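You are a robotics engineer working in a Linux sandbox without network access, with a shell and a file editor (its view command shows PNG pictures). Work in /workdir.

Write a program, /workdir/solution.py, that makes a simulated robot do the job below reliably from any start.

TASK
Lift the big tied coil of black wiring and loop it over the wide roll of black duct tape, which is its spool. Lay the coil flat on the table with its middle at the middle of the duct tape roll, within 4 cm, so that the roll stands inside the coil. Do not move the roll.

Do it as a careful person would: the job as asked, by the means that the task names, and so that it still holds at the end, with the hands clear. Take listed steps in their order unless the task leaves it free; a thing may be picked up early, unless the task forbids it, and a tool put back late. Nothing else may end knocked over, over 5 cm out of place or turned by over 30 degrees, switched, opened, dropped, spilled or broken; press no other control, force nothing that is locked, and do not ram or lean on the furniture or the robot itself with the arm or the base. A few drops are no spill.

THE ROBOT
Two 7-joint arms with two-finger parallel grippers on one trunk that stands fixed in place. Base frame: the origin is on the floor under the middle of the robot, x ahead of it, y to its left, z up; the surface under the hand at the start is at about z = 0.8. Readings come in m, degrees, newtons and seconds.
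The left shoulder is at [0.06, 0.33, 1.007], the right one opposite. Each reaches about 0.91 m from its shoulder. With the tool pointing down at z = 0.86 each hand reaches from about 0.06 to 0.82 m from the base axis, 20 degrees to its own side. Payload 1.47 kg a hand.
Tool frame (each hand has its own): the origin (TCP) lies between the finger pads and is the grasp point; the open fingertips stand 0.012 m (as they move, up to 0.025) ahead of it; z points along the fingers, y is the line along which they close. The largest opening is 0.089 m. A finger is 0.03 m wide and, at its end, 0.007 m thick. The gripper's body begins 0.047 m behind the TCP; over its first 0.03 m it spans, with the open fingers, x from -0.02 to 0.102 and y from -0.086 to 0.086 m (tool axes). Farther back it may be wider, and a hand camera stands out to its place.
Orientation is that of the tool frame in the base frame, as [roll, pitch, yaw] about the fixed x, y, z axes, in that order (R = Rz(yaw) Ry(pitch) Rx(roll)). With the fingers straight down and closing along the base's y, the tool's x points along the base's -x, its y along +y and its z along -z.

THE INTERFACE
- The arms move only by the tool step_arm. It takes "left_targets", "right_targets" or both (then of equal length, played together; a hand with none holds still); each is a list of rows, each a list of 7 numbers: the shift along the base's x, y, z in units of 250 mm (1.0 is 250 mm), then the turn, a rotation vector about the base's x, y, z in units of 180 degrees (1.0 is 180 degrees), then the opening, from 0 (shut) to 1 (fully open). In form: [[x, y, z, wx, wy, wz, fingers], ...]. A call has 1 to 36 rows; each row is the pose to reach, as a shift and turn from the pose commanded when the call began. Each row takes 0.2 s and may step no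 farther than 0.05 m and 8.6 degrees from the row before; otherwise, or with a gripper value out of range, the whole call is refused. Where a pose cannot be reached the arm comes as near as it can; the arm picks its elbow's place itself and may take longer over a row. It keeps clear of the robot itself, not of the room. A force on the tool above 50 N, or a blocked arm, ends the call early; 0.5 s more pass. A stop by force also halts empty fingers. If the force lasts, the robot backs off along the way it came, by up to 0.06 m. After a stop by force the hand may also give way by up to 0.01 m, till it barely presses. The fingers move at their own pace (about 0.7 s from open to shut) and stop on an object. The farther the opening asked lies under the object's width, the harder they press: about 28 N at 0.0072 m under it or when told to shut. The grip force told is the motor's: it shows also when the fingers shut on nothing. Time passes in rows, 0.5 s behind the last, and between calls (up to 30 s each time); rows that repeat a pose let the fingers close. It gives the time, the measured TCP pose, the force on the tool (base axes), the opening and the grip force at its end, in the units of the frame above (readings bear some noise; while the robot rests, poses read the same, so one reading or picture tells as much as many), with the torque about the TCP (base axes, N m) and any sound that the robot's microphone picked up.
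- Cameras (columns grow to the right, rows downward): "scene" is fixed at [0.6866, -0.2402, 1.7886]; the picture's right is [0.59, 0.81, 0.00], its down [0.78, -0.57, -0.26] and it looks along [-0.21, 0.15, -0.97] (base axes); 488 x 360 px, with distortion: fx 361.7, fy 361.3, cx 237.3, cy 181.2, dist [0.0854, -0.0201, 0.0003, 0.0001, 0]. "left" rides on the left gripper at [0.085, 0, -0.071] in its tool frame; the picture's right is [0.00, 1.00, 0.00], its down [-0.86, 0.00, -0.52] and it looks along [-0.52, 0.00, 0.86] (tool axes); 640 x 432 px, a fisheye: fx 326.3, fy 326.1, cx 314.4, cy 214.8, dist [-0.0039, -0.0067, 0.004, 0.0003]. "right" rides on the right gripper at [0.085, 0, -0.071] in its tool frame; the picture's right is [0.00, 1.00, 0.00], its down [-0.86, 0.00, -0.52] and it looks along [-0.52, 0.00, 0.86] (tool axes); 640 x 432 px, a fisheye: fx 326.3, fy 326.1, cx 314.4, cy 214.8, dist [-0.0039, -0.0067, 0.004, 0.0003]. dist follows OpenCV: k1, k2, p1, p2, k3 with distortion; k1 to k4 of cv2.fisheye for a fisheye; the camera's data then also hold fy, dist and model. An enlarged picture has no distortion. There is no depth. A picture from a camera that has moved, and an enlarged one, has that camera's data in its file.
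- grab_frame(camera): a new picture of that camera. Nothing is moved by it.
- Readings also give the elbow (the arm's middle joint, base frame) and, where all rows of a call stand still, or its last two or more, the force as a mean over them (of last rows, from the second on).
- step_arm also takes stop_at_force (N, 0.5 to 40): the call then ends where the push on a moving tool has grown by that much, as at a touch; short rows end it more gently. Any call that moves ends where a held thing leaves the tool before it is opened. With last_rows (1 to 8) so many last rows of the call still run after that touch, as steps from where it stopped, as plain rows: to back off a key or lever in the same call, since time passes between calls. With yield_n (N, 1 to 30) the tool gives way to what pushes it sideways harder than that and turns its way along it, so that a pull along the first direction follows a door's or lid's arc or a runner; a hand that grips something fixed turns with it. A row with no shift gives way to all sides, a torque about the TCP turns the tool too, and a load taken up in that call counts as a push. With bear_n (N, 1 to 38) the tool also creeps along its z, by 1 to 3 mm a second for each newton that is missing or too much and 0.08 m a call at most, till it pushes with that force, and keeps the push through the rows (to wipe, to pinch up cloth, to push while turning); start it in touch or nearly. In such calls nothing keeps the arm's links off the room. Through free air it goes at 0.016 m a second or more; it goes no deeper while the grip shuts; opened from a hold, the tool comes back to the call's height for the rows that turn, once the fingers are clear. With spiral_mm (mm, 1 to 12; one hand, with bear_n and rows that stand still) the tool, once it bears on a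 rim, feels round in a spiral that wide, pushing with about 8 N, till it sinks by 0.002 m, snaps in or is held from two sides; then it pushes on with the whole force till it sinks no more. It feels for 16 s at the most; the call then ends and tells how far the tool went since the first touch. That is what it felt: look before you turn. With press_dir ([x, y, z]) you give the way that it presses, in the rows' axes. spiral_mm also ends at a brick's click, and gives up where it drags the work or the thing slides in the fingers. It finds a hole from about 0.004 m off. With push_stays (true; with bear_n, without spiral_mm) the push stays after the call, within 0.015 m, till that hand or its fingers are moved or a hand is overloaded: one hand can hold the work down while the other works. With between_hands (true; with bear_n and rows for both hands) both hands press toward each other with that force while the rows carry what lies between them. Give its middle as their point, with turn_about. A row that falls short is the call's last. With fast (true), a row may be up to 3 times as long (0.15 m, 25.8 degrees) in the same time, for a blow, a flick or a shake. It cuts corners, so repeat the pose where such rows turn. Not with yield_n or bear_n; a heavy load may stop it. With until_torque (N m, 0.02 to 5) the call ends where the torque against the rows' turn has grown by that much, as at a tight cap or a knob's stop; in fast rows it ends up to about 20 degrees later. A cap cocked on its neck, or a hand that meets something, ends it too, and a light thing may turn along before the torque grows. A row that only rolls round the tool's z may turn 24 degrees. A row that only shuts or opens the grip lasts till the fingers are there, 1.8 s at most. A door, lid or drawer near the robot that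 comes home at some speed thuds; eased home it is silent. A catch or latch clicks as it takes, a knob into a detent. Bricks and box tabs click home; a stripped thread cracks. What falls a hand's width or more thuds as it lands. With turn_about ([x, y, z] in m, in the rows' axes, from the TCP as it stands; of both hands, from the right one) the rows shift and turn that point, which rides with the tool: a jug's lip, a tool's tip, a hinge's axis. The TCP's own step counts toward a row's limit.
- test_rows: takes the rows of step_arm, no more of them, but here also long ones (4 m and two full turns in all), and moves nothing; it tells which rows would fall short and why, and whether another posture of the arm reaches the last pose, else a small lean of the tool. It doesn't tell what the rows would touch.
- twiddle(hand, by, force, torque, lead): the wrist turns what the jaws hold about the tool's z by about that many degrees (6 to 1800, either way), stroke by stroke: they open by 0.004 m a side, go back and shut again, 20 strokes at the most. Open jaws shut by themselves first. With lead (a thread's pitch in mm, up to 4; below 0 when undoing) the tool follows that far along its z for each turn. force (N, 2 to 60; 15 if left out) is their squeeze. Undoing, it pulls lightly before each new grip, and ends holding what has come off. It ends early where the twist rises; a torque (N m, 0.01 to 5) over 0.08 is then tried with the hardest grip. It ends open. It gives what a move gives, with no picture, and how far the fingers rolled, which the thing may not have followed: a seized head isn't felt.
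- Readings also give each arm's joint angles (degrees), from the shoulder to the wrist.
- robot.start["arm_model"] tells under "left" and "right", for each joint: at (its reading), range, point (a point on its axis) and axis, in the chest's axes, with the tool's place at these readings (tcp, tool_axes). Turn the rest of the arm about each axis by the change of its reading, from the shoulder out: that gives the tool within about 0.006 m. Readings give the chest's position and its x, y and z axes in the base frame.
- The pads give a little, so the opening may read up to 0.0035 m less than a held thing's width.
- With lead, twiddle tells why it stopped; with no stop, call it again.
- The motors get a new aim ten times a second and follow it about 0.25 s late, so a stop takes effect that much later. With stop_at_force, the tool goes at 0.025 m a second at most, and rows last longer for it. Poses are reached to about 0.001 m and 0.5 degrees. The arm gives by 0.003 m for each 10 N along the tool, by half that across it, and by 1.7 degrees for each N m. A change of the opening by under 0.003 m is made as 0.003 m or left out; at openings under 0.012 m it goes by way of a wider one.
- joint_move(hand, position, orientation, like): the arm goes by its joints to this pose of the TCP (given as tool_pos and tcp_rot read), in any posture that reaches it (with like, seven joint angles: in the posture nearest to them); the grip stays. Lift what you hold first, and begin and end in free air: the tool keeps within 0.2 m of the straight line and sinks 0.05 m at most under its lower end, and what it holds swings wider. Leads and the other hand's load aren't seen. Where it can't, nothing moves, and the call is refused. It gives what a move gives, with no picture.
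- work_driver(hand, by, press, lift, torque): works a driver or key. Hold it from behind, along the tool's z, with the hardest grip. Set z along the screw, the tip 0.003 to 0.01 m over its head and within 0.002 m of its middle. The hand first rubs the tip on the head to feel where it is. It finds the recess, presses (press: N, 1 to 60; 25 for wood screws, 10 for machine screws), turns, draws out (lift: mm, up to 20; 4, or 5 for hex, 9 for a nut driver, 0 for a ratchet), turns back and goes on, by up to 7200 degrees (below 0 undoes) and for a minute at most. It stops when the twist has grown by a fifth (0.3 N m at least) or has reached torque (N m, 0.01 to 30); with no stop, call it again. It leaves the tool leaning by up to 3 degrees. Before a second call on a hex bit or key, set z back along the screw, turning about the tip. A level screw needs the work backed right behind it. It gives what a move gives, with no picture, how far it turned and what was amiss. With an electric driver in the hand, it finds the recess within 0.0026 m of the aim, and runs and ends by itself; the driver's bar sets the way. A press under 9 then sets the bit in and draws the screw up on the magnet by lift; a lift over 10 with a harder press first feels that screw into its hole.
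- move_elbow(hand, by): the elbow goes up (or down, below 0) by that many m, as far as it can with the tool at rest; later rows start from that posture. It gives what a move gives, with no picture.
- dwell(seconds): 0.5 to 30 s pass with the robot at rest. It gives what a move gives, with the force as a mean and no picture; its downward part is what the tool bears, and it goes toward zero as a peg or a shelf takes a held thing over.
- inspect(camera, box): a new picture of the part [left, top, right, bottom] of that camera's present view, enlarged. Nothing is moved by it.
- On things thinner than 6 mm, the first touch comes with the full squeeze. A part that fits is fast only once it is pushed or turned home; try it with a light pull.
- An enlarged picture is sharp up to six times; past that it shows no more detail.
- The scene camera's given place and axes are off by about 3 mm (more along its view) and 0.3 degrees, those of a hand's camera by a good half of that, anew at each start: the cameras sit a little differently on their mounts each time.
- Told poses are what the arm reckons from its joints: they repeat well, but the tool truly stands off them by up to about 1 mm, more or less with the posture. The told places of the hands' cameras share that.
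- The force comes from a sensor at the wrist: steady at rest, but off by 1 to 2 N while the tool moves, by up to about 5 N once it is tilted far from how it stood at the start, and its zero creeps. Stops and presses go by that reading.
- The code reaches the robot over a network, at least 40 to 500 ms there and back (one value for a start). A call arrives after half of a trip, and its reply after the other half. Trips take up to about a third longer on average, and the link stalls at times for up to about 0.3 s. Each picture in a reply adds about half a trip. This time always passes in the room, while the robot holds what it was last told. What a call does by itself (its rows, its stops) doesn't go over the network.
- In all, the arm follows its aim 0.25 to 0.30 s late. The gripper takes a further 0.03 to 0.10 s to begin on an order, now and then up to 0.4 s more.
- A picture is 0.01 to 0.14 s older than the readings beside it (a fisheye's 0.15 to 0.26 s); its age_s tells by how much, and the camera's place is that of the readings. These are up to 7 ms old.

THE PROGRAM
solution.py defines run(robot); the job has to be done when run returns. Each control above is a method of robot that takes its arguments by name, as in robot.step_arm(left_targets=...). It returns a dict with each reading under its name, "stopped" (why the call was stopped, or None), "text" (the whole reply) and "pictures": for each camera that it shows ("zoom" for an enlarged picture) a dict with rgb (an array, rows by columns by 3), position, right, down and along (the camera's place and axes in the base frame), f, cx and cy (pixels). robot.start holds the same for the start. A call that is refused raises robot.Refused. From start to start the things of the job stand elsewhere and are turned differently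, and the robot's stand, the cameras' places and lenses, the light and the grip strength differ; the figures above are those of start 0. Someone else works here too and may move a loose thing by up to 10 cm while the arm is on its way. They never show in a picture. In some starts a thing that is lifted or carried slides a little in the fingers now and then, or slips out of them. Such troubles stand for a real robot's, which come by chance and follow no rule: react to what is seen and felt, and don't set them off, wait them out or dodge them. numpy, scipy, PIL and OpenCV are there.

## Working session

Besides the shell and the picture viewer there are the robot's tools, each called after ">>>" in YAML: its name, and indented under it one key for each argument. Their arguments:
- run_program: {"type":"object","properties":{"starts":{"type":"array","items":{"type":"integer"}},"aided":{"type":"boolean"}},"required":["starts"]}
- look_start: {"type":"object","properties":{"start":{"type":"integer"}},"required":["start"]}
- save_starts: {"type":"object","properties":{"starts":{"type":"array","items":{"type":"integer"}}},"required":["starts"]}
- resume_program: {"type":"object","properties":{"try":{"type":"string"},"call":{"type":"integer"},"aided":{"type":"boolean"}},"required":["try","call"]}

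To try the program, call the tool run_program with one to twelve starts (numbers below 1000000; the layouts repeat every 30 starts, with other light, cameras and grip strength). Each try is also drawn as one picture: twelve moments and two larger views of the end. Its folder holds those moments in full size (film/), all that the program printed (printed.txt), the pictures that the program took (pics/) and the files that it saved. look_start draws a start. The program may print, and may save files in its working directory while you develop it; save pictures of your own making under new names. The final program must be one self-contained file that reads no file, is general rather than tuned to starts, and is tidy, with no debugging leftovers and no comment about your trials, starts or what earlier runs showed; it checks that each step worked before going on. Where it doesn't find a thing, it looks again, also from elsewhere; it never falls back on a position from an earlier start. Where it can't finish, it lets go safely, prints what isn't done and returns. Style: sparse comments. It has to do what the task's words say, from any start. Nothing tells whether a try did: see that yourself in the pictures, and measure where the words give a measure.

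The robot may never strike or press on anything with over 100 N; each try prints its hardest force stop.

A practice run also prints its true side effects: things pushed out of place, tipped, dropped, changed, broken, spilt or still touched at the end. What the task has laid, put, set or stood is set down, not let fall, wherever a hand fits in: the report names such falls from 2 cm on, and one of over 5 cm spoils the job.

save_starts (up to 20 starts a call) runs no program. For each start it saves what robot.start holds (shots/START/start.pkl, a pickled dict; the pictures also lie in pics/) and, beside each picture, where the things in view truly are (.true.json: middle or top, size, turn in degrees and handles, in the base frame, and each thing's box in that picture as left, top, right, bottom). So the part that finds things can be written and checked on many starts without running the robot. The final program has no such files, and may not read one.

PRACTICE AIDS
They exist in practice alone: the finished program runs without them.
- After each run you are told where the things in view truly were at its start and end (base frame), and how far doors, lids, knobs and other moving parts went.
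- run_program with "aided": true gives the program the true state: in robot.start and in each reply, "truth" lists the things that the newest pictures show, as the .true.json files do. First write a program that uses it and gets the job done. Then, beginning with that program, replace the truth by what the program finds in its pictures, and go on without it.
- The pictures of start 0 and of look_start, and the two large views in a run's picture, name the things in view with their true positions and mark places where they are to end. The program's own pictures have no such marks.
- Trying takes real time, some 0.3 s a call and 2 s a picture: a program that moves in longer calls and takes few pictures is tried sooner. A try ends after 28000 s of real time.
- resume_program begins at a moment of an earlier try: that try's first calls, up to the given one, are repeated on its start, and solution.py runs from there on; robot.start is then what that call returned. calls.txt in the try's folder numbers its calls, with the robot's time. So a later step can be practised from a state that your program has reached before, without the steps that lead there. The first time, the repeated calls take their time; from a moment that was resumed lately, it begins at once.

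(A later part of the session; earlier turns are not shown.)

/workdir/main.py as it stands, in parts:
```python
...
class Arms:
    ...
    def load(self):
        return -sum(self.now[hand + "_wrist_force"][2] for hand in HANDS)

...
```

View /workdir/runs/015_start144/film.png

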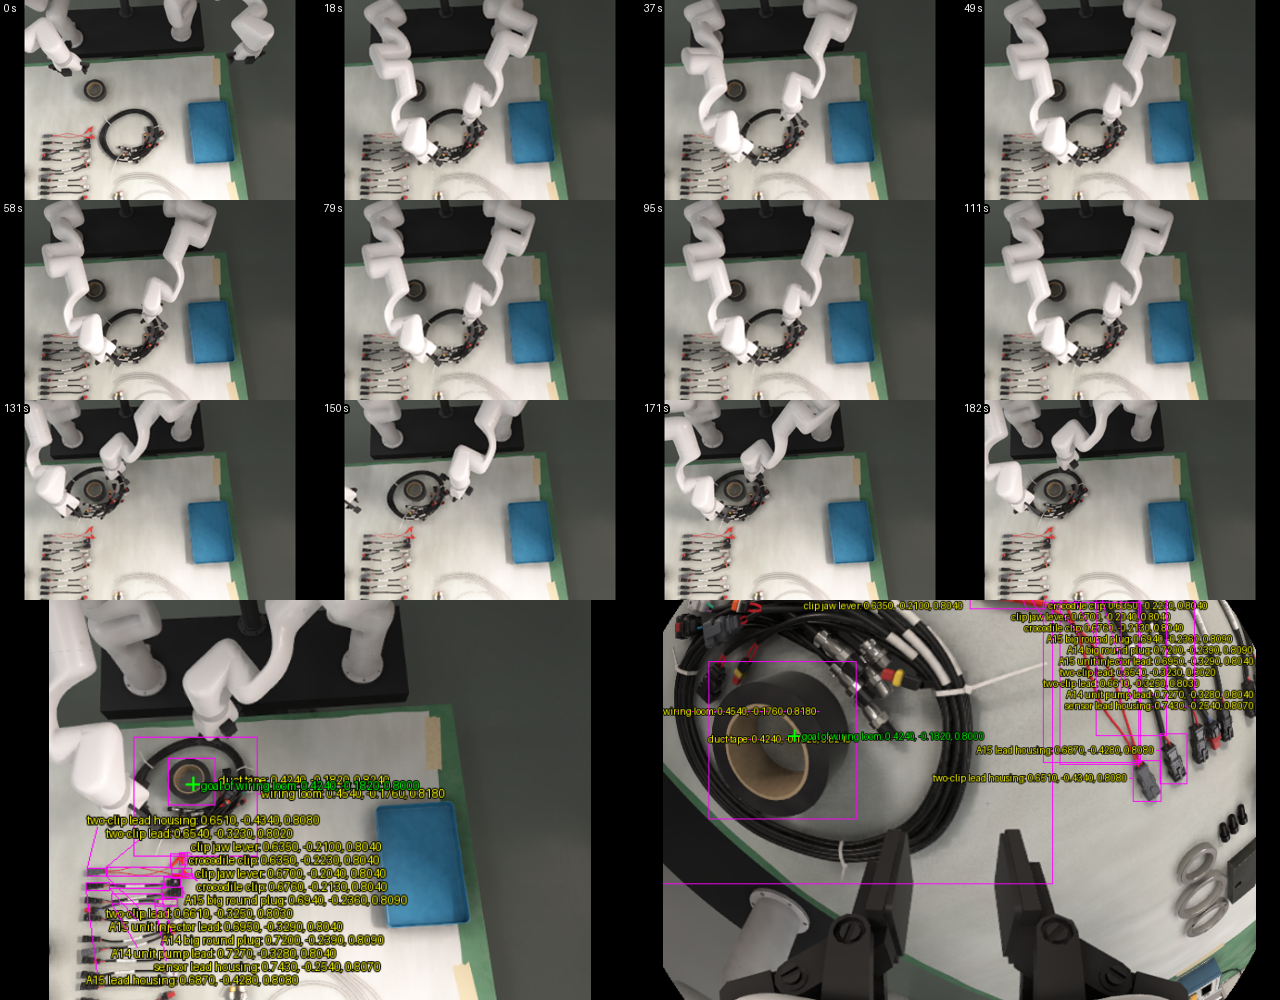

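View /workdir/runs/015_start127/film.png

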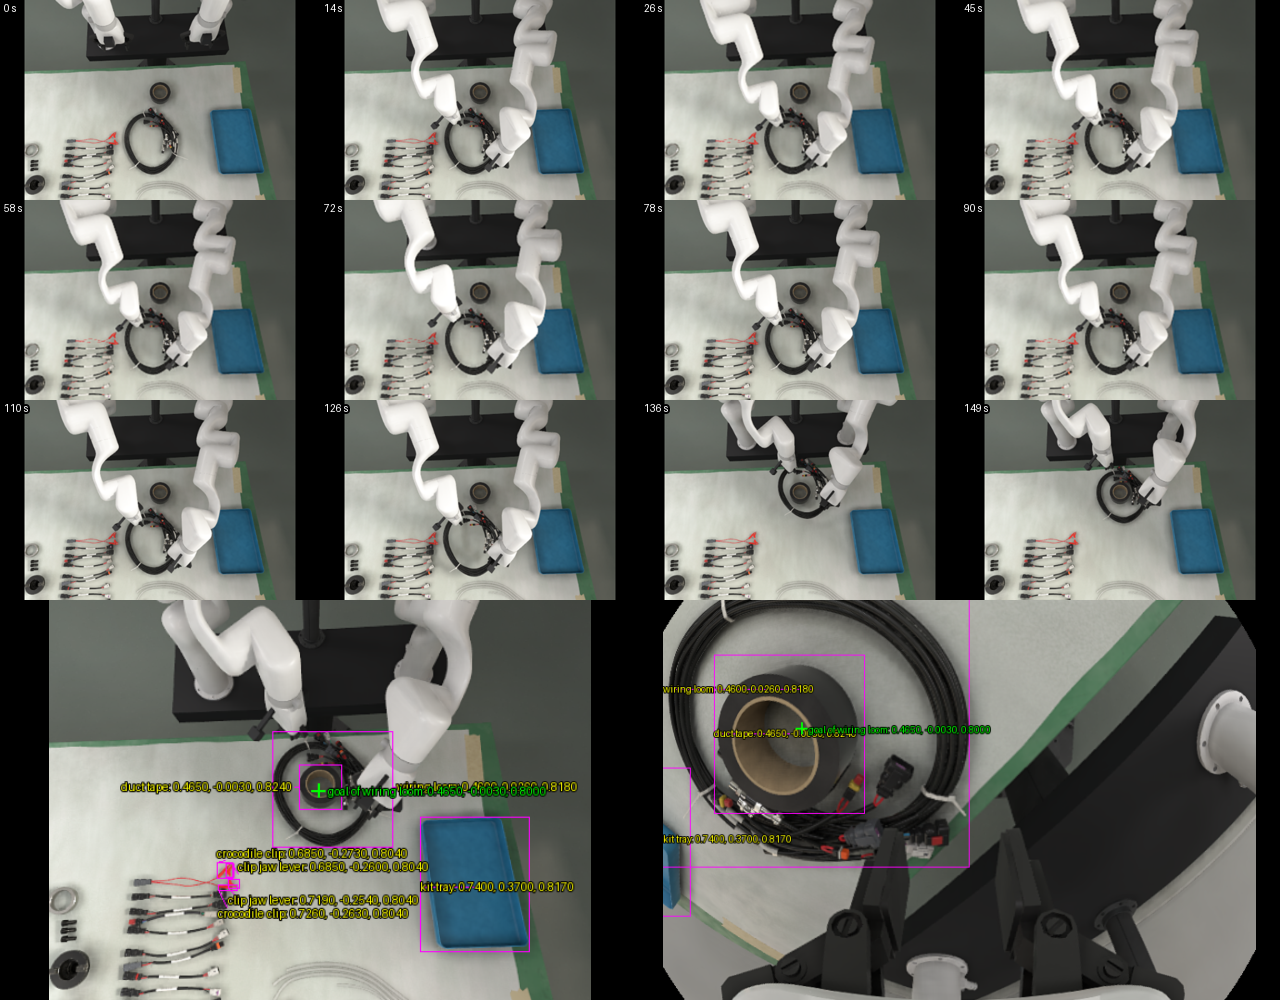

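```bash
cd /workdir && cut -c1-230 runs/015_start144/calls.txt | grep -v grab_frame | head -90
```

```text
1 5.6 s step_arm
2 9.1 s step_arm
3 10.4 s dwell
7 14.8 s step_arm
8 17.6 s step_arm
9 19.8 s step_arm
10 20.8 s step_arm
11 22.6 s step_arm
12 23.6 s step_arm
13 25.1 s step_arm
14 27.5 s step_arm
15 31.8 s step_arm
16 33.5 s step_arm
17 35.7 s step_arm
18 37.0 s dwell
22 41.1 s step_arm
23 42.4 s dwell
27 46.2 s step_arm
28 49.0 s step_arm
29 51.5 s step_arm
30 52.8 s dwell
34 56.9 s step_arm
35 58.2 s dwell
39 62.0 s step_arm
40 64.8 s step_arm
41 66.9 s step_arm
42 68.0 s step_arm
43 70.0 s step_arm
44 71.0 s step_arm
45 72.5 s step_arm
46 74.5 s step_arm
47 78.7 s step_arm
48 79.9 s step_arm
49 82.3 s step_arm
50 83.6 s dwell
54 87.6 s step_arm
55 88.9 s dwell
59 92.6 s step_arm
60 95.5 s step_arm
61 97.9 s step_arm
62 99.2 s dwell
66 103.3 s step_arm
67 104.6 s dwell
71 108.5 s step_arm
72 111.4 s step_arm
73 113.2 s step_arm
74 114.3 s step_arm
75 116.4 s step_arm
76 117.4 s step_arm
77 118.9 s step_arm
78 120.9 s step_arm
82 130.6 s step_arm
86 133.7 s step_arm
87 137.5 s step_arm
88 138.7 s step_arm
89 141.0 s step_arm
90 142.3 s dwell
94 150.2 s step_arm
95 151.5 s step_arm
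96 154.0 s step_arm
97 155.3 s dwell
101 159.0 s step_arm
102 161.9 s step_arm
103 164.0 s step_arm
104 165.1 s step_arm
105 167.1 s step_arm
106 168.1 s step_arm
107 169.6 s step_arm
108 170.6 s step_arm
112 173.7 s step_arm
113 175.2 s step_arm
114 176.4 s step_arm
115 178.7 s step_arm
116 180.0 s dwell
```

```bash
cd /workdir && cat dbg.py && cat main.py dbg.py > solution.py
```

```text
# ---- debug wrapper
import pickle
np.set_printoptions(suppress=True, precision=1)
_run, _locate = run, Job.locate
_T = {}
_N = [0, 0]
_LOOKS = []
class _Spy:
    def __init__(s, r):
        s.r = r; s.start = r.start; s.Refused = r.Refused
        for t in r.start.get('truth', []): _T[t['name']] = t
    def __getattr__(s, name):
        def f(**kw):
            o = getattr(s.r, name)(**kw); _N[0] += 1
            for t in o.get('truth', []): _T[t['name']] = t
            if name == 'step_arm':
                t, q = _T.get('wiring loom'), _T.get('duct tape')
                tr = f"T{t['centre']} y{t['yaw']+90:.0f} t{t['tilt']} R{q['centre'][:2]} y{q['yaw']:.0f}" if t and q else ''
                _log(f"#{_N[0]} t{o['clock']} " + ' | '.join(f"{np.array(o[h+'_tool_pos'])*1e3} F{o[h+'_wrist_force']} w{o[h+'_gripper_width']*1e3:.1f} g{o[h+'_grasp_force']:.0f}" for h in HANDS).replace(', ', ' '), tr.replace(', ', ' '), (o['stopped'] or '')[8:55], 'SHORT' if 'out of reach' in o['text'] else '', [l for l in o['text'].split('\n') if 'sound' in l or 'heard' in l or 'thud' in l] or '')
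            return o
        return f
def _log(*a):
    print(*a, file=open('log.txt', 'a'))
def _loc(self, views, held=False):
    prior, roll0 = self.coil, self.roll
    ok = _locate(self, views, held)
    _LOOKS.append(dict(n=_N[0], held=held, prior=prior and (prior.pos, prior.rot.as_rotvec()), roll=roll0, truth={k: _T.get(k) for k in ('wiring loom', 'duct tape')}))
    pickle.dump(_LOOKS, open('looks.pkl', 'wb'))
    if ok and self.roll is not None:
        c, r = self.coil, self.roll
        _, _, a, b, _ = fit(views, c, r, (0.005,), HELD)
        m = c.at(MIDDLE + [0, 0, 0.018])
        s = f"  SEE{' held' if held else ''} coil {m*1e3} hd {c.heading:.1f} tilt {c.tilt:.1f} roll {r[:2]*1e3}{'' if self.roll_in_sight else ' HIDDEN'} share {a:.2f} {b:.2f}"
        if 'wiring loom' in _T:
            t, q = _T['wiring loom'], _T['duct tape']
            s += f" ERR coil {(m-t['centre'])*1e3} roll {(r-q['centre'])[:2]*1e3} yaw {t['yaw']+90} tilt {t['tilt']}"
            if held: s += f" KIN {(prior.at(MIDDLE + [0, 0, 0.018])-t['centre'])*1e3}"
        _log(s)
    else: _log('  SEE failed', ok, self.roll_in_sight, [_T.get(k, {}).get('centre') for k in ('wiring loom', 'duct tape')])
    return ok
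Job.locate = _loc
def run(robot):
    _run(_Spy(robot))
```

>>> run_program:
  starts: [144,127]
  aided: true

```text
start 144: the program ran to its end; ended at 52 s after 29 calls; force stops 0; side effects: none; picture: runs/016_start144/film.png
truly, at the start (base frame, m): wiring loom middle [0.7, 0.005, 0.818], turned -90.0 degrees; table edge strip top [0.37, -0.35, 0.8], turned -90.0 degrees; duct tape middle [0.424, -0.182, 0.824], turned -90.0 degrees; crocodile clip middle [0.635, -0.223, 0.804], turned -90.0 degrees; clip jaw lever middle [0.635, -0.21, 0.804], turned to -0.0 degrees (shut 0.0, open 26.0); clip jaw lever middle [0.67, -0.204, 0.804], turned to -0.0 degrees (shut 0.0, open 26.0); two-clip lead middle [0.654, -0.323, 0.802]; crocodile clip middle [0.676, -0.213, 0.804], turned -90.0 degrees; two-clip lead middle [0.661, -0.325, 0.803]; A15 big round plug middle [0.694, -0.236, 0.809], turned 5.0 degrees; kit tray middle [0.69, 0.42, 0.817], turned -90.0 degrees; A15 unit injector lead middle [0.695, -0.329, 0.804]; A14 big round plug middle [0.72, -0.239, 0.809], turned -1.0 degrees; two-clip lead housing middle [0.651, -0.434, 0.808], turned -179.0 degrees; sensor lead housing middle [0.743, -0.254, 0.807], turned -4.0 degrees; A14 unit pump lead middle [0.727, -0.328, 0.804]
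truly, at the end (base frame, m): wiring loom middle [0.456, -0.176, 0.818], turned -90.0 degrees; table edge strip top [0.37, -0.35, 0.8], turned -90.0 degrees; duct tape middle [0.424, -0.182, 0.824], turned -90.0 degrees; crocodile clip middle [0.635, -0.223, 0.804], turned -90.0 degrees; clip jaw lever middle [0.635, -0.21, 0.804], turned to -0.0 degrees (shut 0.0, open 26.0); two-clip lead middle [0.654, -0.323, 0.802]; two-clip lead middle [0.661, -0.325, 0.803]; clip jaw lever middle [0.67, -0.204, 0.804], turned to -0.0 degrees (shut 0.0, open 26.0); crocodile clip middle [0.676, -0.213, 0.804], turned -90.0 degrees; A15 big round plug middle [0.694, -0.236, 0.809], turned 5.0 degrees; A15 unit injector lead middle [0.695, -0.329, 0.804]; two-clip lead housing middle [0.651, -0.434, 0.808], turned -179.0 degrees; A14 big round plug middle [0.72, -0.239, 0.809], turned -1.0 degrees; A14 unit pump lead middle [0.727, -0.328, 0.804]; sensor lead housing middle [0.743, -0.254, 0.807], turned -4.0 degrees; A15 lead housing middle [0.687, -0.428, 0.808], turned -180.0 degrees
truly, parts that move: clip jaw lever turns from 0 (shut) to 26 (open) degrees: -0 at the start, -0 to -0 on the way, -0 at the end; clip jaw lever turns from 0 (shut) to 26 (open) degrees: -0 at the start, -0 to -0 on the way, -0 at the end
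Setting the coil down: the right hand has no hold on the coil.
Done: the coil lies flat around the roll, their middles 3.2 cm apart.

start 127: the program ran to its end; ended at 54 s after 30 calls; force stops 0; side effects: none; picture: runs/016_start127/film.png
truly, at the start (base frame, m): wiring loom middle [0.716, -0.043, 0.818], turned -1.0 degrees; table edge strip top [0.42, -0.4, 0.8], turned -90.0 degrees; duct tape middle [0.465, -0.003, 0.824], turned -90.0 degrees
truly, at the end (base frame, m): wiring loom middle [0.462, 0.026, 0.818], turned 0.0 degrees; table edge strip top [0.42, -0.4, 0.8], turned -90.0 degrees; duct tape middle [0.465, -0.003, 0.824], turned -90.0 degrees; kit tray middle [0.74, 0.37, 0.817], turned -90.0 degrees; clip jaw lever middle [0.685, -0.26, 0.804], turned to -0.0 degrees (shut 0.0, open 26.0); clip jaw lever middle [0.719, -0.254, 0.804], turned to -0.0 degrees (shut 0.0, open 26.0); crocodile clip middle [0.685, -0.273, 0.804], turned -90.0 degrees; crocodile clip middle [0.726, -0.263, 0.804], turned -90.0 degrees
truly, parts that move: clip jaw lever turns from 0 (shut) to 26 (open) degrees: -0 at the start, -0 to -0 on the way, -0 at the end; clip jaw lever turns from 0 (shut) to 26 (open) degrees: -0 at the start, -0 to -0 on the way, -0 at the end
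Done: the coil lies flat around the roll, their middles 2.9 cm apart.
```

```bash
cd /workdir && cp main.py solution.py && cat runs/016_start144/log.txt; echo; cat runs/016_start127/log.txt; ls runs/015_start144 runs/015_start144/pics | head -70
```

```text
  SEE coil [697.4   4.2 818. ] hd -0.4 tilt 0.0 roll [ 421.5 -181.7] share 1.00 1.00 ERR coil [-2.6 -0.8  0. ] roll [-2.5  0.3] yaw 0.0 tilt 0
#1 t5.9 [ 520.1  260.8 1020.2] F[0.3 -0.1 0.1] w88.9 g0 | [ 519.8 -279.1 1019.6] F[-0.3 -0.4 0.1] w88.9 g0 T[0.7 0.005 0.818] y0 t0 R[0.424 -0.182] y-90   
#2 t9.3 [593.6 115.5 894.2] F[0.2 -0.2 -0.5] w48.4 g0 | [ 773.3 -102.9  897. ] F[0.0 0.0 -0.1] w47.6 g0 T[0.7 0.005 0.818] y0 t0 R[0.424 -0.182] y-90   
  SEE coil [700.5   5.6 818. ] hd 0.0 tilt 0.0 roll [ 425.4 -181.1] share 1.00 0.64 ERR coil [0.5 0.6 0. ] roll [1.4 0.9] yaw 0.0 tilt 0
#7 t15.2 [596.5 116.1 879.5] F[-0.1 0.0 0.0] w48.1 g0 | [ 777.  -101.3  880.7] F[0.1 -0.1 0.0] w47.6 g0 T[0.7 0.005 0.818] y0 t0 R[0.424 -0.182] y-90   
#8 t18.1 [595.7 115.9 829.4] F[0.0 -0.2 -0.1] w48.1 g0 | [ 777.  -100.3  831. ] F[0.1 0.0 0.1] w47.6 g0 T[0.7 0.005 0.818] y0 t0 R[0.424 -0.182] y-90   
#9 t20.1 [596.4 116.2 823.2] F[0.2 0.2 0.5] w48.4 g0 | [ 777.1 -100.5  831.5] F[0.0 0.0 0.1] w47.6 g0 T[0.7 0.005 0.818] y0 t0 R[0.424 -0.182] y-90 in row 6 (left hand): the force on the tool cha  
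#10 t21.1 [596.1 116.2 824.1] F[0.5 0.3 -0.1] w48.4 g0 | [ 777.1 -100.5  831.5] F[0.1 -0.1 0.0] w47.6 g0 T[0.7 0.005 0.818] y0 t0 R[0.424 -0.182] y-90   
#11 t23.2 [596.1 116.2 824.1] F[0.6 0.2 -0.1] w48.4 g0 | [ 777.  -101.2  826.4] F[0.1 -0.2 0.7] w48.1 g1 T[0.7 0.005 0.818] y0 t0 R[0.424 -0.182] y-90 in row 6 (right hand): the force on the tool ch  
#12 t24.2 [596.1 116.2 824.1] F[0.6 0.2 -0.1] w48.4 g0 | [ 777.1 -101.1  827.3] F[0.0 -0.1 0.1] w47.6 g0 T[0.7 0.005 0.818] y0 t0 R[0.424 -0.182] y-90   
#13 t26.2 [596.4 116.8 825.1] F[-2.1 1.8 2.8] w26.5 g21 | [ 776.8 -100.6  828.3] F[-0.8 1.5 1.4] w25.5 g21 T[0.701 0.005 0.818] y0 t0 R[0.424 -0.182] y-90   
#14 t28.3 [596.4 116.3 892.3] F[1.2 -0.3 -4.7] w26.5 g21 | [ 776.6 -101.3  895.1] F[-0.9 -0.2 -3.5] w25.5 g21 T[0.701 0.005 0.885] y0 t0 R[0.424 -0.182] y-90   
  SEE held coil [701.4   4.4 886. ] hd -0.2 tilt 0.1 roll [ 425.5 -181. ] share 0.50 0.69 ERR coil [ 0.4 -0.6  1. ] roll [1.5 1. ] yaw 0.0 tilt 0 KIN [-0.5  0.6  1. ]
#18 t38.0 [365.8 -53.7 891.7] F[0.0 1.6 -4.4] w26.5 g21 | [ 547.3 -271.5  896. ] F[0.2 -1.4 -3.3] w23.1 g21 T[0.471 -0.164 0.881] y0 t0 R[0.424 -0.182] y-90   
  SEE held coil [ 470.3 -164.5  881.4] hd 0.0 tilt 0.8 roll [ 424.6 -180.5] share 0.48 1.00 ERR coil [-0.7 -0.5  0.4] roll [0.6 1.5] yaw 0.0 tilt 0 KIN [ 0.5 -2.2  5. ]
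#22 t42.9 [351.1 -64.7 842.7] F[0.2 -0.9 -5.8] w26.5 g21 | [ 532.8 -282.3  848.2] F[0.2 -0.1 0.1] w0.0 g17 T[0.456 -0.175 0.825] y0 t3 R[0.424 -0.182] y-90 in row 2 (right hand): the force on the tool ch  
#23 t44.8 [351.2 -65.3 827.8] F[-2.5 4.0 2.0] w26.5 g21 | [ 532.5 -282.1  847. ] F[0.1 -0.2 0.0] w0.0 g16 T[0.456 -0.176 0.818] y0 t0 R[0.424 -0.182] y-90   
#24 t46.9 [351.5 -65.2 828.2] F[0.0 -0.4 0.0] w38.7 g0 | [ 532.6 -282.2  846.9] F[0.3 -0.2 0.1] w12.0 g0 T[0.456 -0.176 0.818] y0 t0 R[0.424 -0.182] y-90   
#25 t49.5 [351.4 -65.4 970.7] F[0.0 0.1 0.1] w38.7 g0 | [ 532.4 -281.9  969.3] F[0.0 0.1 -0.1] w12.0 g0 T[0.456 -0.176 0.818] y0 t0 R[0.424 -0.182] y-90   
  SEE coil [ 456.6 -175.5  818. ] hd 0.1 tilt 0.0 roll [ 425.3 -180. ] share 0.96 1.00 ERR coil [0.6 0.5 0. ] roll [1.3 2. ] yaw 0.0 tilt 0

  SEE coil [717.8 -46.2 818. ] hd 88.9 tilt 0.0 roll [465.2  -5. ] share 1.00 1.00 ERR coil [ 1.8 -3.2  0. ] roll [ 0.2 -2. ] yaw 89.0 tilt 0
#1 t6.5 [ 468.2  188.4 1051.2] F[-0.2 -0.3 -0.2] w88.8 g0 | [ 464.4 -294.5 1048.1] F[-0.1 -0.1 0.1] w88.8 g0 T[0.716 -0.043 0.818] y89 t0 R[0.465 -0.003] y-90   
#2 t9.4 [ 520.   200.1 1020.2] F[-0.2 -0.2 0.0] w88.8 g0 | [ 520.5 -340.2 1020.5] F[0.0 -0.1 0.2] w88.8 g0 T[0.716 -0.043 0.818] y89 t0 R[0.465 -0.003] y-90   
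#3 t13.0 [827.5  27.8 900.1] F[-0.2 -0.3 0.1] w48.4 g0 | [ 605.2 -148.2  894.5] F[0.0 -0.1 0.1] w48.4 g0 T[0.716 -0.043 0.818] y89 t0 R[0.465 -0.003] y-90   
  SEE coil [717.4 -42.5 818. ] hd 88.7 tilt 0.0 roll [465.7  -1.9] share 1.00 1.00 ERR coil [ 1.4  0.5 -0. ] roll [0.7 1.1] yaw 89.0 tilt 0
#8 t19.0 [826.8  30.6 884.3] F[-0.2 -0.3 0.1] w48.4 g0 | [ 604.3 -144.1  879.5] F[0.1 -0.2 0.1] w48.4 g0 T[0.716 -0.043 0.818] y89 t0 R[0.465 -0.003] y-90   
#9 t21.9 [826.7  30.9 833.9] F[-0.1 -0.2 0.4] w48.4 g0 | [ 604.1 -143.8  829.2] F[0.1 0.0 0.1] w48.4 g0 T[0.716 -0.043 0.818] y89 t0 R[0.465 -0.003] y-90   
#10 t24.0 [826.8  31.  828.3] F[0.0 -0.1 0.5] w48.4 g0 | [ 604.  -143.9  829.4] F[0.2 0.0 0.1] w48.4 g0 T[0.716 -0.043 0.818] y89 t0 R[0.465 -0.003] y-90 in row 7 (left hand): the force on the tool cha  
#11 t25.0 [826.9  31.2 829. ] F[-0.2 -0.2 0.1] w48.4 g0 | [ 604.  -143.9  829.4] F[0.2 0.0 0.2] w48.4 g0 T[0.716 -0.043 0.818] y89 t0 R[0.465 -0.003] y-90   
#12 t27.1 [827.   31.2 829.2] F[-0.3 -0.2 0.2] w48.4 g0 | [ 604.5 -143.9  824.4] F[-0.2 -0.5 1.0] w48.0 g0 T[0.716 -0.043 0.818] y89 t0 R[0.465 -0.003] y-90 in row 6 (right hand): the force on the tool ch  
#13 t28.1 [827.   31.2 829.2] F[-0.3 -0.1 0.1] w48.4 g0 | [ 604.5 -143.7  825.4] F[0.2 -0.1 0.2] w48.4 g0 T[0.716 -0.043 0.818] y89 t0 R[0.465 -0.003] y-90   
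#14 t29.6 [827.1  31.9 830.2] F[-0.1 1.5 1.8] w22.8 g22 | [ 604.5 -144.6  826.4] F[-1.9 -1.8 2.4] w26.4 g22 T[0.717 -0.042 0.818] y89 t0 R[0.465 -0.003] y-90   
#15 t31.8 [827.   31.7 896.7] F[0.2 1.5 -3.8] w22.8 g22 | [ 604.2 -144.4  893.5] F[-0.2 -1.9 -3.6] w26.0 g22 T[0.717 -0.043 0.883] y90 t1 R[0.465 -0.003] y-90   
  SEE held coil [717.7 -42.  885.1] hd 89.5 tilt 1.3 roll [465.5  -1.9] share 0.82 0.89 ERR coil [0.7 1.  2.1] roll [0.5 1.1] yaw 90.0 tilt 1 KIN [0.4 0.5 3. ]
#19 t41.4 [559.1 117.2 896.7] F[0.1 1.9 -2.6] w22.8 g22 | [336.6 -58.6 893.7] F[0.1 -2.2 -4.8] w26.0 g22 T[0.449 0.043 0.883] y90 t1 R[0.465 -0.003] y-90   
  SEE held coil [451.1  43.6 883.7] hd 89.6 tilt 0.6 roll [466.2  -2. ] share 0.88 1.00 ERR coil [2.1 0.6 0.7] roll [1.2 1. ] yaw 90.0 tilt 1 KIN [1.6 1.  2.1]
#23 t46.3 [570.8 100.9 838.8] F[-0.2 1.3 -3.6] w22.8 g22 | [348.2 -75.3 835.5] F[0.2 -1.6 -3.7] w26.0 g22 T[0.461 0.025 0.825] y90 t1 R[0.465 -0.003] y-90   
#24 t47.9 [571.  101.5 832.5] F[0.0 1.3 -4.5] w22.8 g22 | [348.6 -74.7 831.1] F[0.0 -1.4 -3.1] w26.0 g22 T[0.462 0.026 0.819] y90 t0 R[0.465 -0.003] y-90 in row 3 (right hand): the force on the tool ch  
#25 t49.2 [571.3 100.4 833.1] F[-0.1 -0.2 0.3] w34.3 g0 | [347.9 -74.6 831.4] F[0.1 -0.1 0.1] w38.4 g0 T[0.462 0.026 0.818] y90 t0 R[0.465 -0.003] y-90   
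#26 t51.4 [571.1 101.1 970. ] F[-0.1 -0.2 0.1] w34.3 g0 | [347.8 -74.9 969.8] F[0.3 -0.1 -0.3] w38.4 g0 T[0.462 0.026 0.818] y90 t0 R[0.465 -0.003] y-90   
  SEE coil [463.8  26.6 818. ] hd 90.0 tilt 0.0 roll [466.4  -2.6] share 1.00 1.00 ERR coil [ 1.8  0.6 -0. ] roll [1.4 0.4] yaw 90.0 tilt 0
runs/015_start144:
calls.txt
film
film.png
pics
printed.txt
solution.py

runs/015_start144/pics:
000_left.json
000_left.png
000_right.json
000_right.png
000_scene.json
000_scene.png
005_scene.json
005_scene.png
006_left.json
006_left.png
007_right.json
007_right.png
024_scene.json
024_scene.png
025_left.json
025_left.png
026_right.json
026_right.png
030_scene.json
030_scene.png
031_left.json
031_left.png
032_right.json
032_right.png
038_scene.json
038_scene.png
039_left.json
039_left.png
040_right.json
040_right.png
044_scene.json
044_scene.png
045_left.json
045_left.png
046_right.json
046_right.png
062_scene.json
062_scene.png
063_left.json
063_left.png
064_right.json
064_right.png
067_scene.json
067_scene.png
068_left.json
068_left.png
069_right.json
069_right.png
075_scene.json
075_scene.png
076_left.json
076_left.png
077_right.json
077_right.png
080_scene.json
080_scene.png
081_left.json
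081_left.png
082_right.json
082_right.png
093_scene.json
```

```bash
cd /workdir && cat > probe.py <<'EOF'
def run(robot):
    s = robot.start
    print(s["stopped"])
    for h in ("left", "right"):
        print(h, s[h+"_tool_pos"], s[h+"_tcp_rot"], s[h+"_wrist_force"], s[h+"_gripper_width"], s[h+"_grasp_force"])
    o = robot.grab_frame(camera="scene")
    for t in o.get("truth", []):
        if t["name"] in ("wiring loom", "duct tape"):
            print(t["name"], t["centre"], t["yaw"], t["tilt"])
    robot.grab_frame(camera="left"); robot.grab_frame(camera="right")
EOF
cp probe.py solution.py; grep -v grab runs/015_start127/calls.txt | tr '\n' ';'
```

```text
1 6.4 s step_arm;2 9.3 s step_arm;3 12.2 s step_arm;4 13.5 s dwell;8 17.4 s step_arm;9 20.2 s step_arm;10 22.1 s step_arm;11 23.2 s step_arm;12 25.1 s step_arm;13 26.1 s step_arm;14 27.6 s step_arm;15 29.7 s step_arm;16 34.0 s step_arm;17 35.3 s step_arm;18 37.7 s step_arm;19 39.0 s dwell;23 43.8 s step_arm;24 45.1 s dwell;28 49.7 s step_arm;29 53.3 s step_arm;30 55.5 s step_arm;31 56.5 s step_arm;32 58.5 s step_arm;33 59.5 s step_arm;34 61.0 s step_arm;35 62.8 s step_arm;36 66.3 s step_arm;37 68.4 s step_arm;38 71.0 s step_arm;39 72.3 s dwell;43 76.5 s step_arm;44 77.8 s dwell;48 81.6 s step_arm;49 84.5 s step_arm;50 86.7 s step_arm;51 87.7 s step_arm;52 89.5 s step_arm;53 90.6 s step_arm;54 92.0 s step_arm;55 94.3 s step_arm;56 99.1 s step_arm;57 100.3 s step_arm;58 102.8 s step_arm;59 104.1 s dwell;63 108.3 s step_arm;64 109.6 s dwell;68 113.6 s step_arm;69 116.4 s step_arm;70 118.4 s step_arm;71 119.5 s step_arm;72 121.3 s step_arm;73 122.4 s step_arm;74 123.8 s step_arm;75 125.9 s step_arm;79 135.6 s step_arm;83 140.6 s step_arm;84 142.1 s step_arm;85 143.3 s step_arm;86 145.8 s step_arm;87 147.2 s dwell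;
```

>>> resume_program:
  try: "015_start144"
  call: 28
  aided: true

```text
start 144: the program ran to its end; ended at 51 s after 3 calls; force stops 0; side effects: none; picture: runs/017_start144/film.png
truly, at the start (base frame, m): wiring loom middle [0.7, 0.005, 0.818], turned -90.0 degrees; table edge strip top [0.37, -0.35, 0.8], turned -90.0 degrees; duct tape middle [0.424, -0.182, 0.824], turned -90.0 degrees; crocodile clip middle [0.635, -0.223, 0.804], turned -90.0 degrees; clip jaw lever middle [0.635, -0.21, 0.804], turned to -0.0 degrees (shut 0.0, open 26.0); clip jaw lever middle [0.67, -0.204, 0.804], turned to -0.0 degrees (shut 0.0, open 26.0); two-clip lead middle [0.654, -0.323, 0.802]; crocodile clip middle [0.676, -0.213, 0.804], turned -90.0 degrees; two-clip lead middle [0.661, -0.325, 0.803]; A15 big round plug middle [0.694, -0.236, 0.809], turned 5.0 degrees; kit tray middle [0.69, 0.42, 0.817], turned -90.0 degrees; A15 unit injector lead middle [0.695, -0.329, 0.804]; A14 big round plug middle [0.72, -0.239, 0.809], turned -1.0 degrees; two-clip lead housing middle [0.651, -0.434, 0.808], turned -179.0 degrees; sensor lead housing middle [0.743, -0.254, 0.807], turned -4.0 degrees; A14 unit pump lead middle [0.727, -0.328, 0.804]
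truly, at the end (base frame, m): wiring loom middle [0.701, 0.007, 0.818], turned -90.0 degrees; table edge strip top [0.37, -0.35, 0.8], turned -90.0 degrees; A11 pale grey plug middle [0.797, -0.229, 0.807], turned 29.0 degrees; A12 grey plug middle [0.768, -0.243, 0.807], turned 20.0 degrees; A14 big round plug middle [0.72, -0.239, 0.809], turned -1.0 degrees; A10 orange-sealed plug middle [0.82, -0.235, 0.806], turned 21.0 degrees; clip jaw lever middle [0.67, -0.204, 0.804], turned to -0.0 degrees (shut 0.0, open 26.0); sensor lead housing middle [0.743, -0.254, 0.807], turned -4.0 degrees; crocodile clip middle [0.676, -0.213, 0.804], turned -90.0 degrees; A15 big round plug middle [0.694, -0.236, 0.809], turned 5.0 degrees; A09 pale grey plug middle [0.879, -0.248, 0.807], turned 18.0 degrees; clip jaw lever middle [0.635, -0.21, 0.804], turned to -0.0 degrees (shut 0.0, open 26.0); dust cap middle [0.961, -0.061, 0.809], turned -84.0 degrees; crocodile clip middle [0.635, -0.223, 0.804], turned -90.0 degrees; dust cap middle [0.972, -0.086, 0.808], turned -93.0 degrees; A08 grey and violet plug middle [0.92, -0.245, 0.807], turned -8.0 degrees
truly, parts that move: clip jaw lever turns from 0 (shut) to 26 (open) degrees: -0 at the start, -0 to -0 on the way, -0 at the end; clip jaw lever turns from 0 (shut) to 26 (open) degrees: -0 at the start, -0 to -0 on the way, -0 at the end
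stopped in row 2 (left hand): the force on the tool changed by as much as was asked; the commanded pose now lies on the row's line, as far along as the tool got
left [0.5961, 0.1166, 0.823] [-179.9, 0.0, 37.7] [-0.3, -0.4, 0.6] 0.0481 0.1
right [0.7768, -0.0995, 0.8402] [180.0, -14.0, 47.2] [0.1, -0.1, 0.0] 0.0481 0.1
wiring loom [0.701, 0.007, 0.818] -90.0 0
```

>>> resume_program:
  try: "015_start144"
  call: 60
  aided: true

```text
start 144: the program ran to its end; ended at 98 s after 3 calls; force stops 0; side effects: clip was pushed out of place; loom is still touched; picture: runs/018_start144/film.png
truly, at the start (base frame, m): wiring loom middle [0.7, 0.005, 0.818], turned -90.0 degrees; table edge strip top [0.37, -0.35, 0.8], turned -90.0 degrees; duct tape middle [0.424, -0.182, 0.824], turned -90.0 degrees; crocodile clip middle [0.635, -0.223, 0.804], turned -90.0 degrees; clip jaw lever middle [0.635, -0.21, 0.804], turned to -0.0 degrees (shut 0.0, open 26.0); clip jaw lever middle [0.67, -0.204, 0.804], turned to -0.0 degrees (shut 0.0, open 26.0); two-clip lead middle [0.654, -0.323, 0.802]; crocodile clip middle [0.676, -0.213, 0.804], turned -90.0 degrees; two-clip lead middle [0.661, -0.325, 0.803]; A15 big round plug middle [0.694, -0.236, 0.809], turned 5.0 degrees; kit tray middle [0.69, 0.42, 0.817], turned -90.0 degrees; A15 unit injector lead middle [0.695, -0.329, 0.804]; A14 big round plug middle [0.72, -0.239, 0.809], turned -1.0 degrees; two-clip lead housing middle [0.651, -0.434, 0.808], turned -179.0 degrees; sensor lead housing middle [0.743, -0.254, 0.807], turned -4.0 degrees; A14 unit pump lead middle [0.727, -0.328, 0.804]
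truly, at the end (base frame, m): wiring loom middle [0.72, -0.022, 0.818], turned -90.0 degrees; table edge strip top [0.37, -0.35, 0.8], turned -90.0 degrees; A11 pale grey plug middle [0.797, -0.229, 0.807], turned 29.0 degrees; A12 grey plug middle [0.768, -0.243, 0.807], turned 20.0 degrees; A14 big round plug middle [0.726, -0.238, 0.809], turned -4.0 degrees; A10 orange-sealed plug middle [0.82, -0.235, 0.806], turned 21.0 degrees; sensor lead housing middle [0.744, -0.254, 0.807], turned -5.0 degrees; A15 big round plug middle [0.703, -0.239, 0.809], turned 3.0 degrees; A09 pale grey plug middle [0.879, -0.248, 0.807], turned 18.0 degrees; dust cap middle [0.961, -0.061, 0.809], turned -84.0 degrees; dust cap middle [0.972, -0.086, 0.808], turned -93.0 degrees; clip jaw lever middle [0.623, -0.224, 0.81], turned to -0.0 degrees (shut 0.0, open 26.0); A08 grey and violet plug middle [0.92, -0.245, 0.807], turned -8.0 degrees; clip jaw lever middle [0.61, -0.21, 0.804], turned to -0.0 degrees (shut 0.0, open 26.0); crocodile clip middle [0.627, -0.234, 0.807], turned -97.0 degrees; crocodile clip middle [0.606, -0.222, 0.805], turned -110.0 degrees
truly, parts that move: clip jaw lever turns from 0 (shut) to 26 (open) degrees: -0 at the start, -0 to -0 on the way, -0 at the end; clip jaw lever turns from 0 (shut) to 26 (open) degrees: -0 at the start, -0 to -0 on the way, -0 at the end; clip jaw lever turns from 0 (shut) to 26 (open) degrees: -0 at the start, -0 to -0 on the way, -0 at the end; clip jaw lever turns from 0 (shut) to 26 (open) degrees: -0 at the start, -0 to -0 on the way, -0 at the end
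stopped in row 2 (left hand): the force on the tool changed by as much as was asked; the commanded pose now lies on the row's line, as far along as the tool got
left [0.5967, 0.1169, 0.8394] [-179.6, -0.2, 38.4] [-0.5, 0.5, 2.0] 0.0481 0.1
right [0.7771, -0.0994, 0.8528] [179.8, -15.9, 47.5] [0.3, 0.0, 0.1] 0.0481 0.1
wiring loom [0.72, -0.022, 0.818] -90.0 0
```

>>> resume_program:
  try: "015_start144"
  call: 86
  aided: true

```text
start 144: the program ran to its end; ended at 138 s after 3 calls; force stops 0; side effects: clip was pushed out of place; picture: runs/019_start144/film.png
truly, at the start (base frame, m): wiring loom middle [0.7, 0.005, 0.818], turned -90.0 degrees; table edge strip top [0.37, -0.35, 0.8], turned -90.0 degrees; duct tape middle [0.424, -0.182, 0.824], turned -90.0 degrees; crocodile clip middle [0.635, -0.223, 0.804], turned -90.0 degrees; clip jaw lever middle [0.635, -0.21, 0.804], turned to -0.0 degrees (shut 0.0, open 26.0); clip jaw lever middle [0.67, -0.204, 0.804], turned to -0.0 degrees (shut 0.0, open 26.0); two-clip lead middle [0.654, -0.323, 0.802]; crocodile clip middle [0.676, -0.213, 0.804], turned -90.0 degrees; two-clip lead middle [0.661, -0.325, 0.803]; A15 big round plug middle [0.694, -0.236, 0.809], turned 5.0 degrees; kit tray middle [0.69, 0.42, 0.817], turned -90.0 degrees; A15 unit injector lead middle [0.695, -0.329, 0.804]; A14 big round plug middle [0.72, -0.239, 0.809], turned -1.0 degrees; two-clip lead housing middle [0.651, -0.434, 0.808], turned -179.0 degrees; sensor lead housing middle [0.743, -0.254, 0.807], turned -4.0 degrees; A14 unit pump lead middle [0.727, -0.328, 0.804]
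truly, at the end (base frame, m): wiring loom middle [0.72, -0.022, 0.818], turned -90.0 degrees; table edge strip top [0.37, -0.35, 0.8], turned -90.0 degrees; crocodile clip middle [0.606, -0.222, 0.805], turned -110.0 degrees; two-clip lead middle [0.617, -0.337, 0.802]; clip jaw lever middle [0.623, -0.224, 0.81], turned to -0.0 degrees (shut 0.0, open 26.0); crocodile clip middle [0.627, -0.234, 0.807], turned -97.0 degrees; clip jaw lever middle [0.61, -0.21, 0.804], turned to -0.0 degrees (shut 0.0, open 26.0); two-clip lead middle [0.633, -0.329, 0.803]; duct tape middle [0.424, -0.182, 0.824], turned -90.0 degrees; A15 unit injector lead middle [0.7, -0.331, 0.804]; A15 big round plug middle [0.703, -0.239, 0.809], turned 3.0 degrees; two-clip lead housing middle [0.651, -0.437, 0.808], turned -169.0 degrees; A14 big round plug middle [0.726, -0.238, 0.809], turned -4.0 degrees; A14 unit pump lead middle [0.728, -0.328, 0.804]; sensor lead housing middle [0.744, -0.254, 0.807], turned -5.0 degrees; sensor lead middle [0.739, -0.349, 0.804]
truly, parts that move: clip jaw lever turns from 0 (shut) to 26 (open) degrees: -0 at the start, -0 to -0 on the way, -0 at the end; clip jaw lever turns from 0 (shut) to 26 (open) degrees: -0 at the start, -0 to -0 on the way, -0 at the end; clip jaw lever turns from 0 (shut) to 26 (open) degrees: -0 at the start, -0 to -0 on the way, -0 at the end; clip jaw lever turns from 0 (shut) to 26 (open) degrees: -0 at the start, -0 to -0 on the way, -0 at the end
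None
left [0.3489, -0.0668, 0.8512] [-180.0, -0.2, 38.4] [0.0, -0.3, -0.1] 0.0 16.8
right [0.531, -0.2826, 0.8561] [-179.8, -16.1, 48.0] [0.1, 0.0, 0.2] 0.0 16.5
wiring loom [0.72, -0.022, 0.818] -90.0 0
duct tape [0.424, -0.182, 0.824] -90.0 0
```

```bash
cd /workdir && cp main.py solution.py && cat > tcp.py <<'EOF'
import sys, json, glob, numpy as np
np.set_printoptions(suppress=True, precision=1)
for f in sorted(glob.glob(sys.argv[1] + '/pics/*_[lr]*.json')):
    if 'true' in f: continue
    j = json.load(open(f))
    A = np.array([j['right'], j['down'], j['along']]).T
    B = np.array([[0, 1, 0], [-.857, 0, -.515], [-.515, 0, .857]]).T
    R = A @ np.linalg.inv(B)
    print(f.split('/')[-1], 1e3 * (np.array(j['position']) - R @ [0.085, 0, -0.071]))
EOF
python3 tcp.py runs/015_start144 | paste - -; echo; python3 tcp.py runs/015_start127 | paste - -; ls runs/015_start144/film runs/018_start144 runs/018_start144/film; cat runs/018_start144/calls.txt | grep -v grab | tr '\n' ';'
```

```text
000_left.json [ 391.8  553.7 1051.4]	000_right.json [ 406.7 -220.3 1084.3]
006_left.json [593.5 115.  894.1]	007_right.json [ 772.7 -103.   896.3]
025_left.json [596.6 117.5 950. ]	026_right.json [ 775.8 -101.6  954.6]
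031_left.json [596.9 117.7 875.5]	032_right.json [777.2 -99.9 895.8]
039_left.json [596.4 116.8 968.6]	040_right.json [ 776.1 -100.6  953.4]
045_left.json [597.3 118.1 893. ]	046_right.json [776.6 -98.8 896.8]
063_left.json [597.1 118.2 950.1]	064_right.json [775.8 -98.6 953.4]
068_left.json [596.9 117.4 874.8]	069_right.json [777.9 -98.3 896.6]
076_left.json [596.3 116.2 968.5]	077_right.json [778.1 -98.1 970.8]
081_left.json [596.3 117.  892.5]	082_right.json [778.7 -99.1 896.9]
094_left.json [596.3 116.6 891.7]	095_right.json [778.6 -98.6 894.3]
099_left.json [365.1 -53.7 891.3]	100_right.json [ 548.  -268.7  896.5]
108_left.json [361.2 -57.2 968.8]	109_right.json [ 545.8 -270.8  971.2]
116_left.json [359.3 -59.5 893.5]	117_right.json [ 544.4 -272.   895.7]
128_left.json [358.7 -60.6 830.9]	129_right.json [ 543.  -275.6  834. ]
137_left.json [345.9 -70.  968.6]	138_right.json [ 530.  -283.9  970.1]

000_left.json [ 355.9  163.1 1119. ]	000_right.json [ 342.1 -193.3 1110.2]
008_left.json [826.3  27.8 897.8]	009_right.json [ 605.5 -148.   895. ]
026_left.json [826.1  31.1 968. ]	027_right.json [ 605.1 -143.6  969.2]
032_left.json [826.5  33.6 896.7]	033_right.json [ 607.6 -144.8  895.1]
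051_left.json [826.1  33.7 968.2]	052_right.json [ 606.9 -143.4  971.2]
057_left.json [827.4  36.3 897.4]	058_right.json [ 609.6 -143.   895.2]
075_left.json [827.9  36.8 968.4]	076_right.json [ 608.2 -143.1  970.2]
080_left.json [825.8  39.2 897. ]	081_right.json [ 609.9 -143.5  894.9]
093_left.json [826.1  40.3 895.5]	094_right.json [ 609.3 -142.3  894.2]
098_left.json [556.1 119.7 895.5]	099_right.json [340.  -62.8 894.2]
107_left.json [567.2 103.4 968.7]	108_right.json [350.6 -78.1 970.8]
runs/015_start144/film:
00_0s.png
01_18s.png
02_37s.png
03_49s.png
04_58s.png
05_79s.png
06_95s.png
07_111s.png
08_131s.png
09_150s.png
10_171s.png
11_182s.png

runs/018_start144:
calls.txt
film
film.png
pics
printed.txt
solution.py

runs/018_start144/film:
00_46s.png
01_52s.png
02_57s.png
03_62s.png
04_68s.png
05_75s.png
06_81s.png
07_86s.png
08_91s.png
09_96s.png
10_97s.png
11_98s.png
1 5.6 s step_arm;2 9.1 s step_arm;3 10.4 s dwell;7 14.8 s step_arm;8 17.6 s step_arm;9 19.8 s step_arm;10 20.8 s step_arm;11 22.6 s step_arm;12 23.6 s step_arm;13 25.1 s step_arm;14 27.5 s step_arm;15 31.8 s step_arm;16 33.5 s step_arm;17 35.7 s step_arm;18 37.0 s dwell;22 41.1 s step_arm;23 42.4 s dwell;27 46.2 s step_arm;28 49.0 s step_arm;29 51.5 s step_arm;30 52.8 s dwell;34 56.9 s step_arm;35 58.2 s dwell;39 62.0 s step_arm;40 64.8 s step_arm;41 66.9 s step_arm;42 68.0 s step_arm;43 70.0 s step_arm;44 71.0 s step_arm;45 72.5 s step_arm;46 74.5 s step_arm;47 78.4 s step_arm;48 80.7 s step_arm;49 83.3 s step_arm;50 84.6 s dwell;54 88.7 s step_arm;55 90.0 s dwell;59 93.9 s step_arm;60 96.3 s step_arm;
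```

View /workdir/runs/018_start144/film.png

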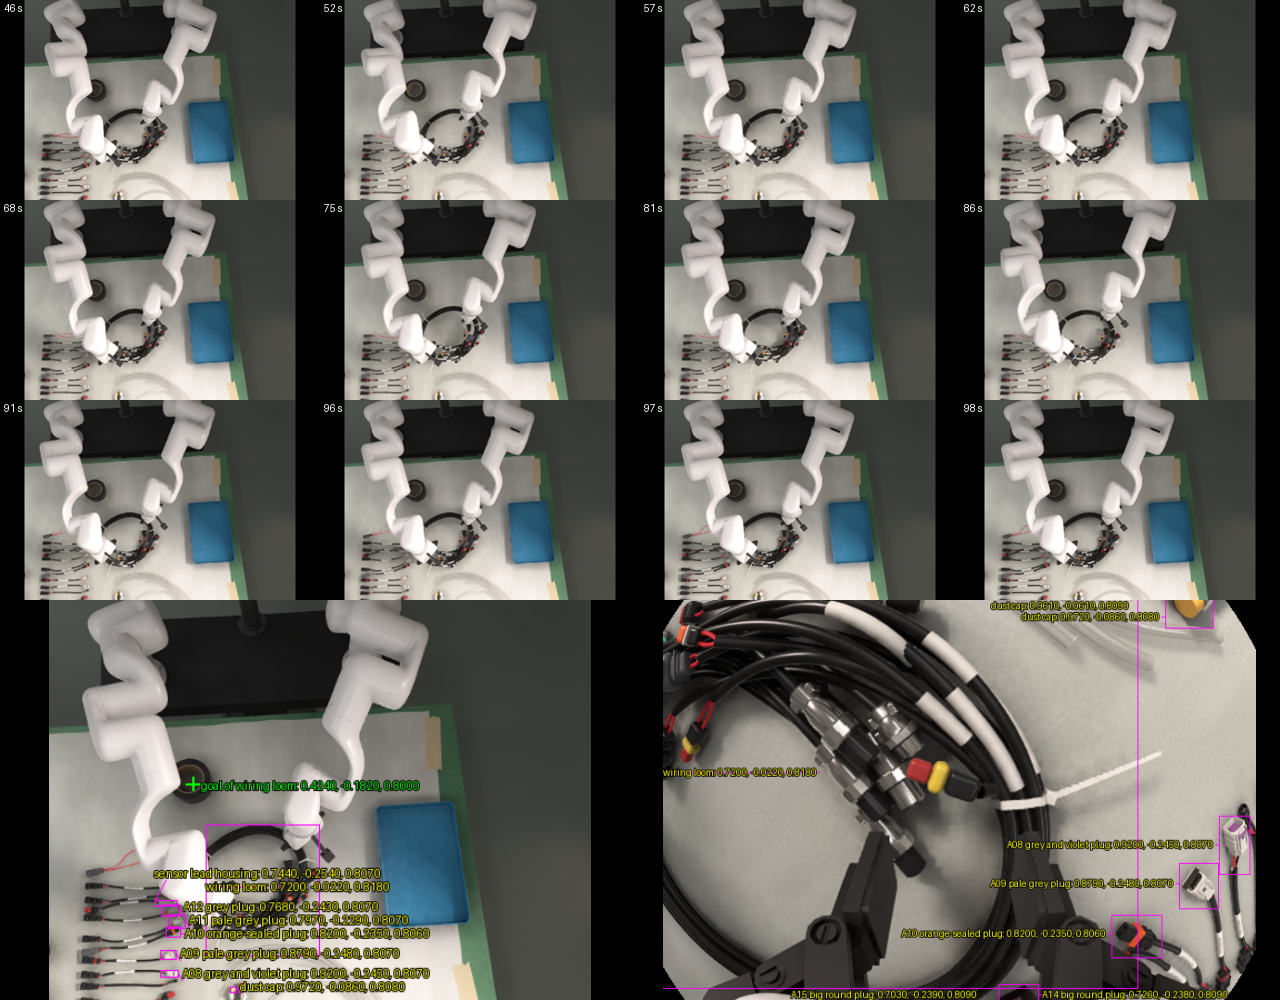

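```bash
cd /workdir && cat > probe.py <<'EOF'
def show(s):
    print(s["clock"], s["stopped"], *[(s[h+"_tool_pos"], s[h+"_wrist_force"], s[h+"_gripper_width"]) for h in ("left", "right")])
def run(robot):
    show(robot.start)
    o = robot.grab_frame(camera="scene")
    print([k for k in o])
    show(robot.dwell(seconds=0.5))
    show(robot.dwell(seconds=0.5))
    show(robot.step_arm(left_targets=[[0]*7], right_targets=[[0]*7]))
EOF
cp probe.py solution.py
```

```text
(no output)
```

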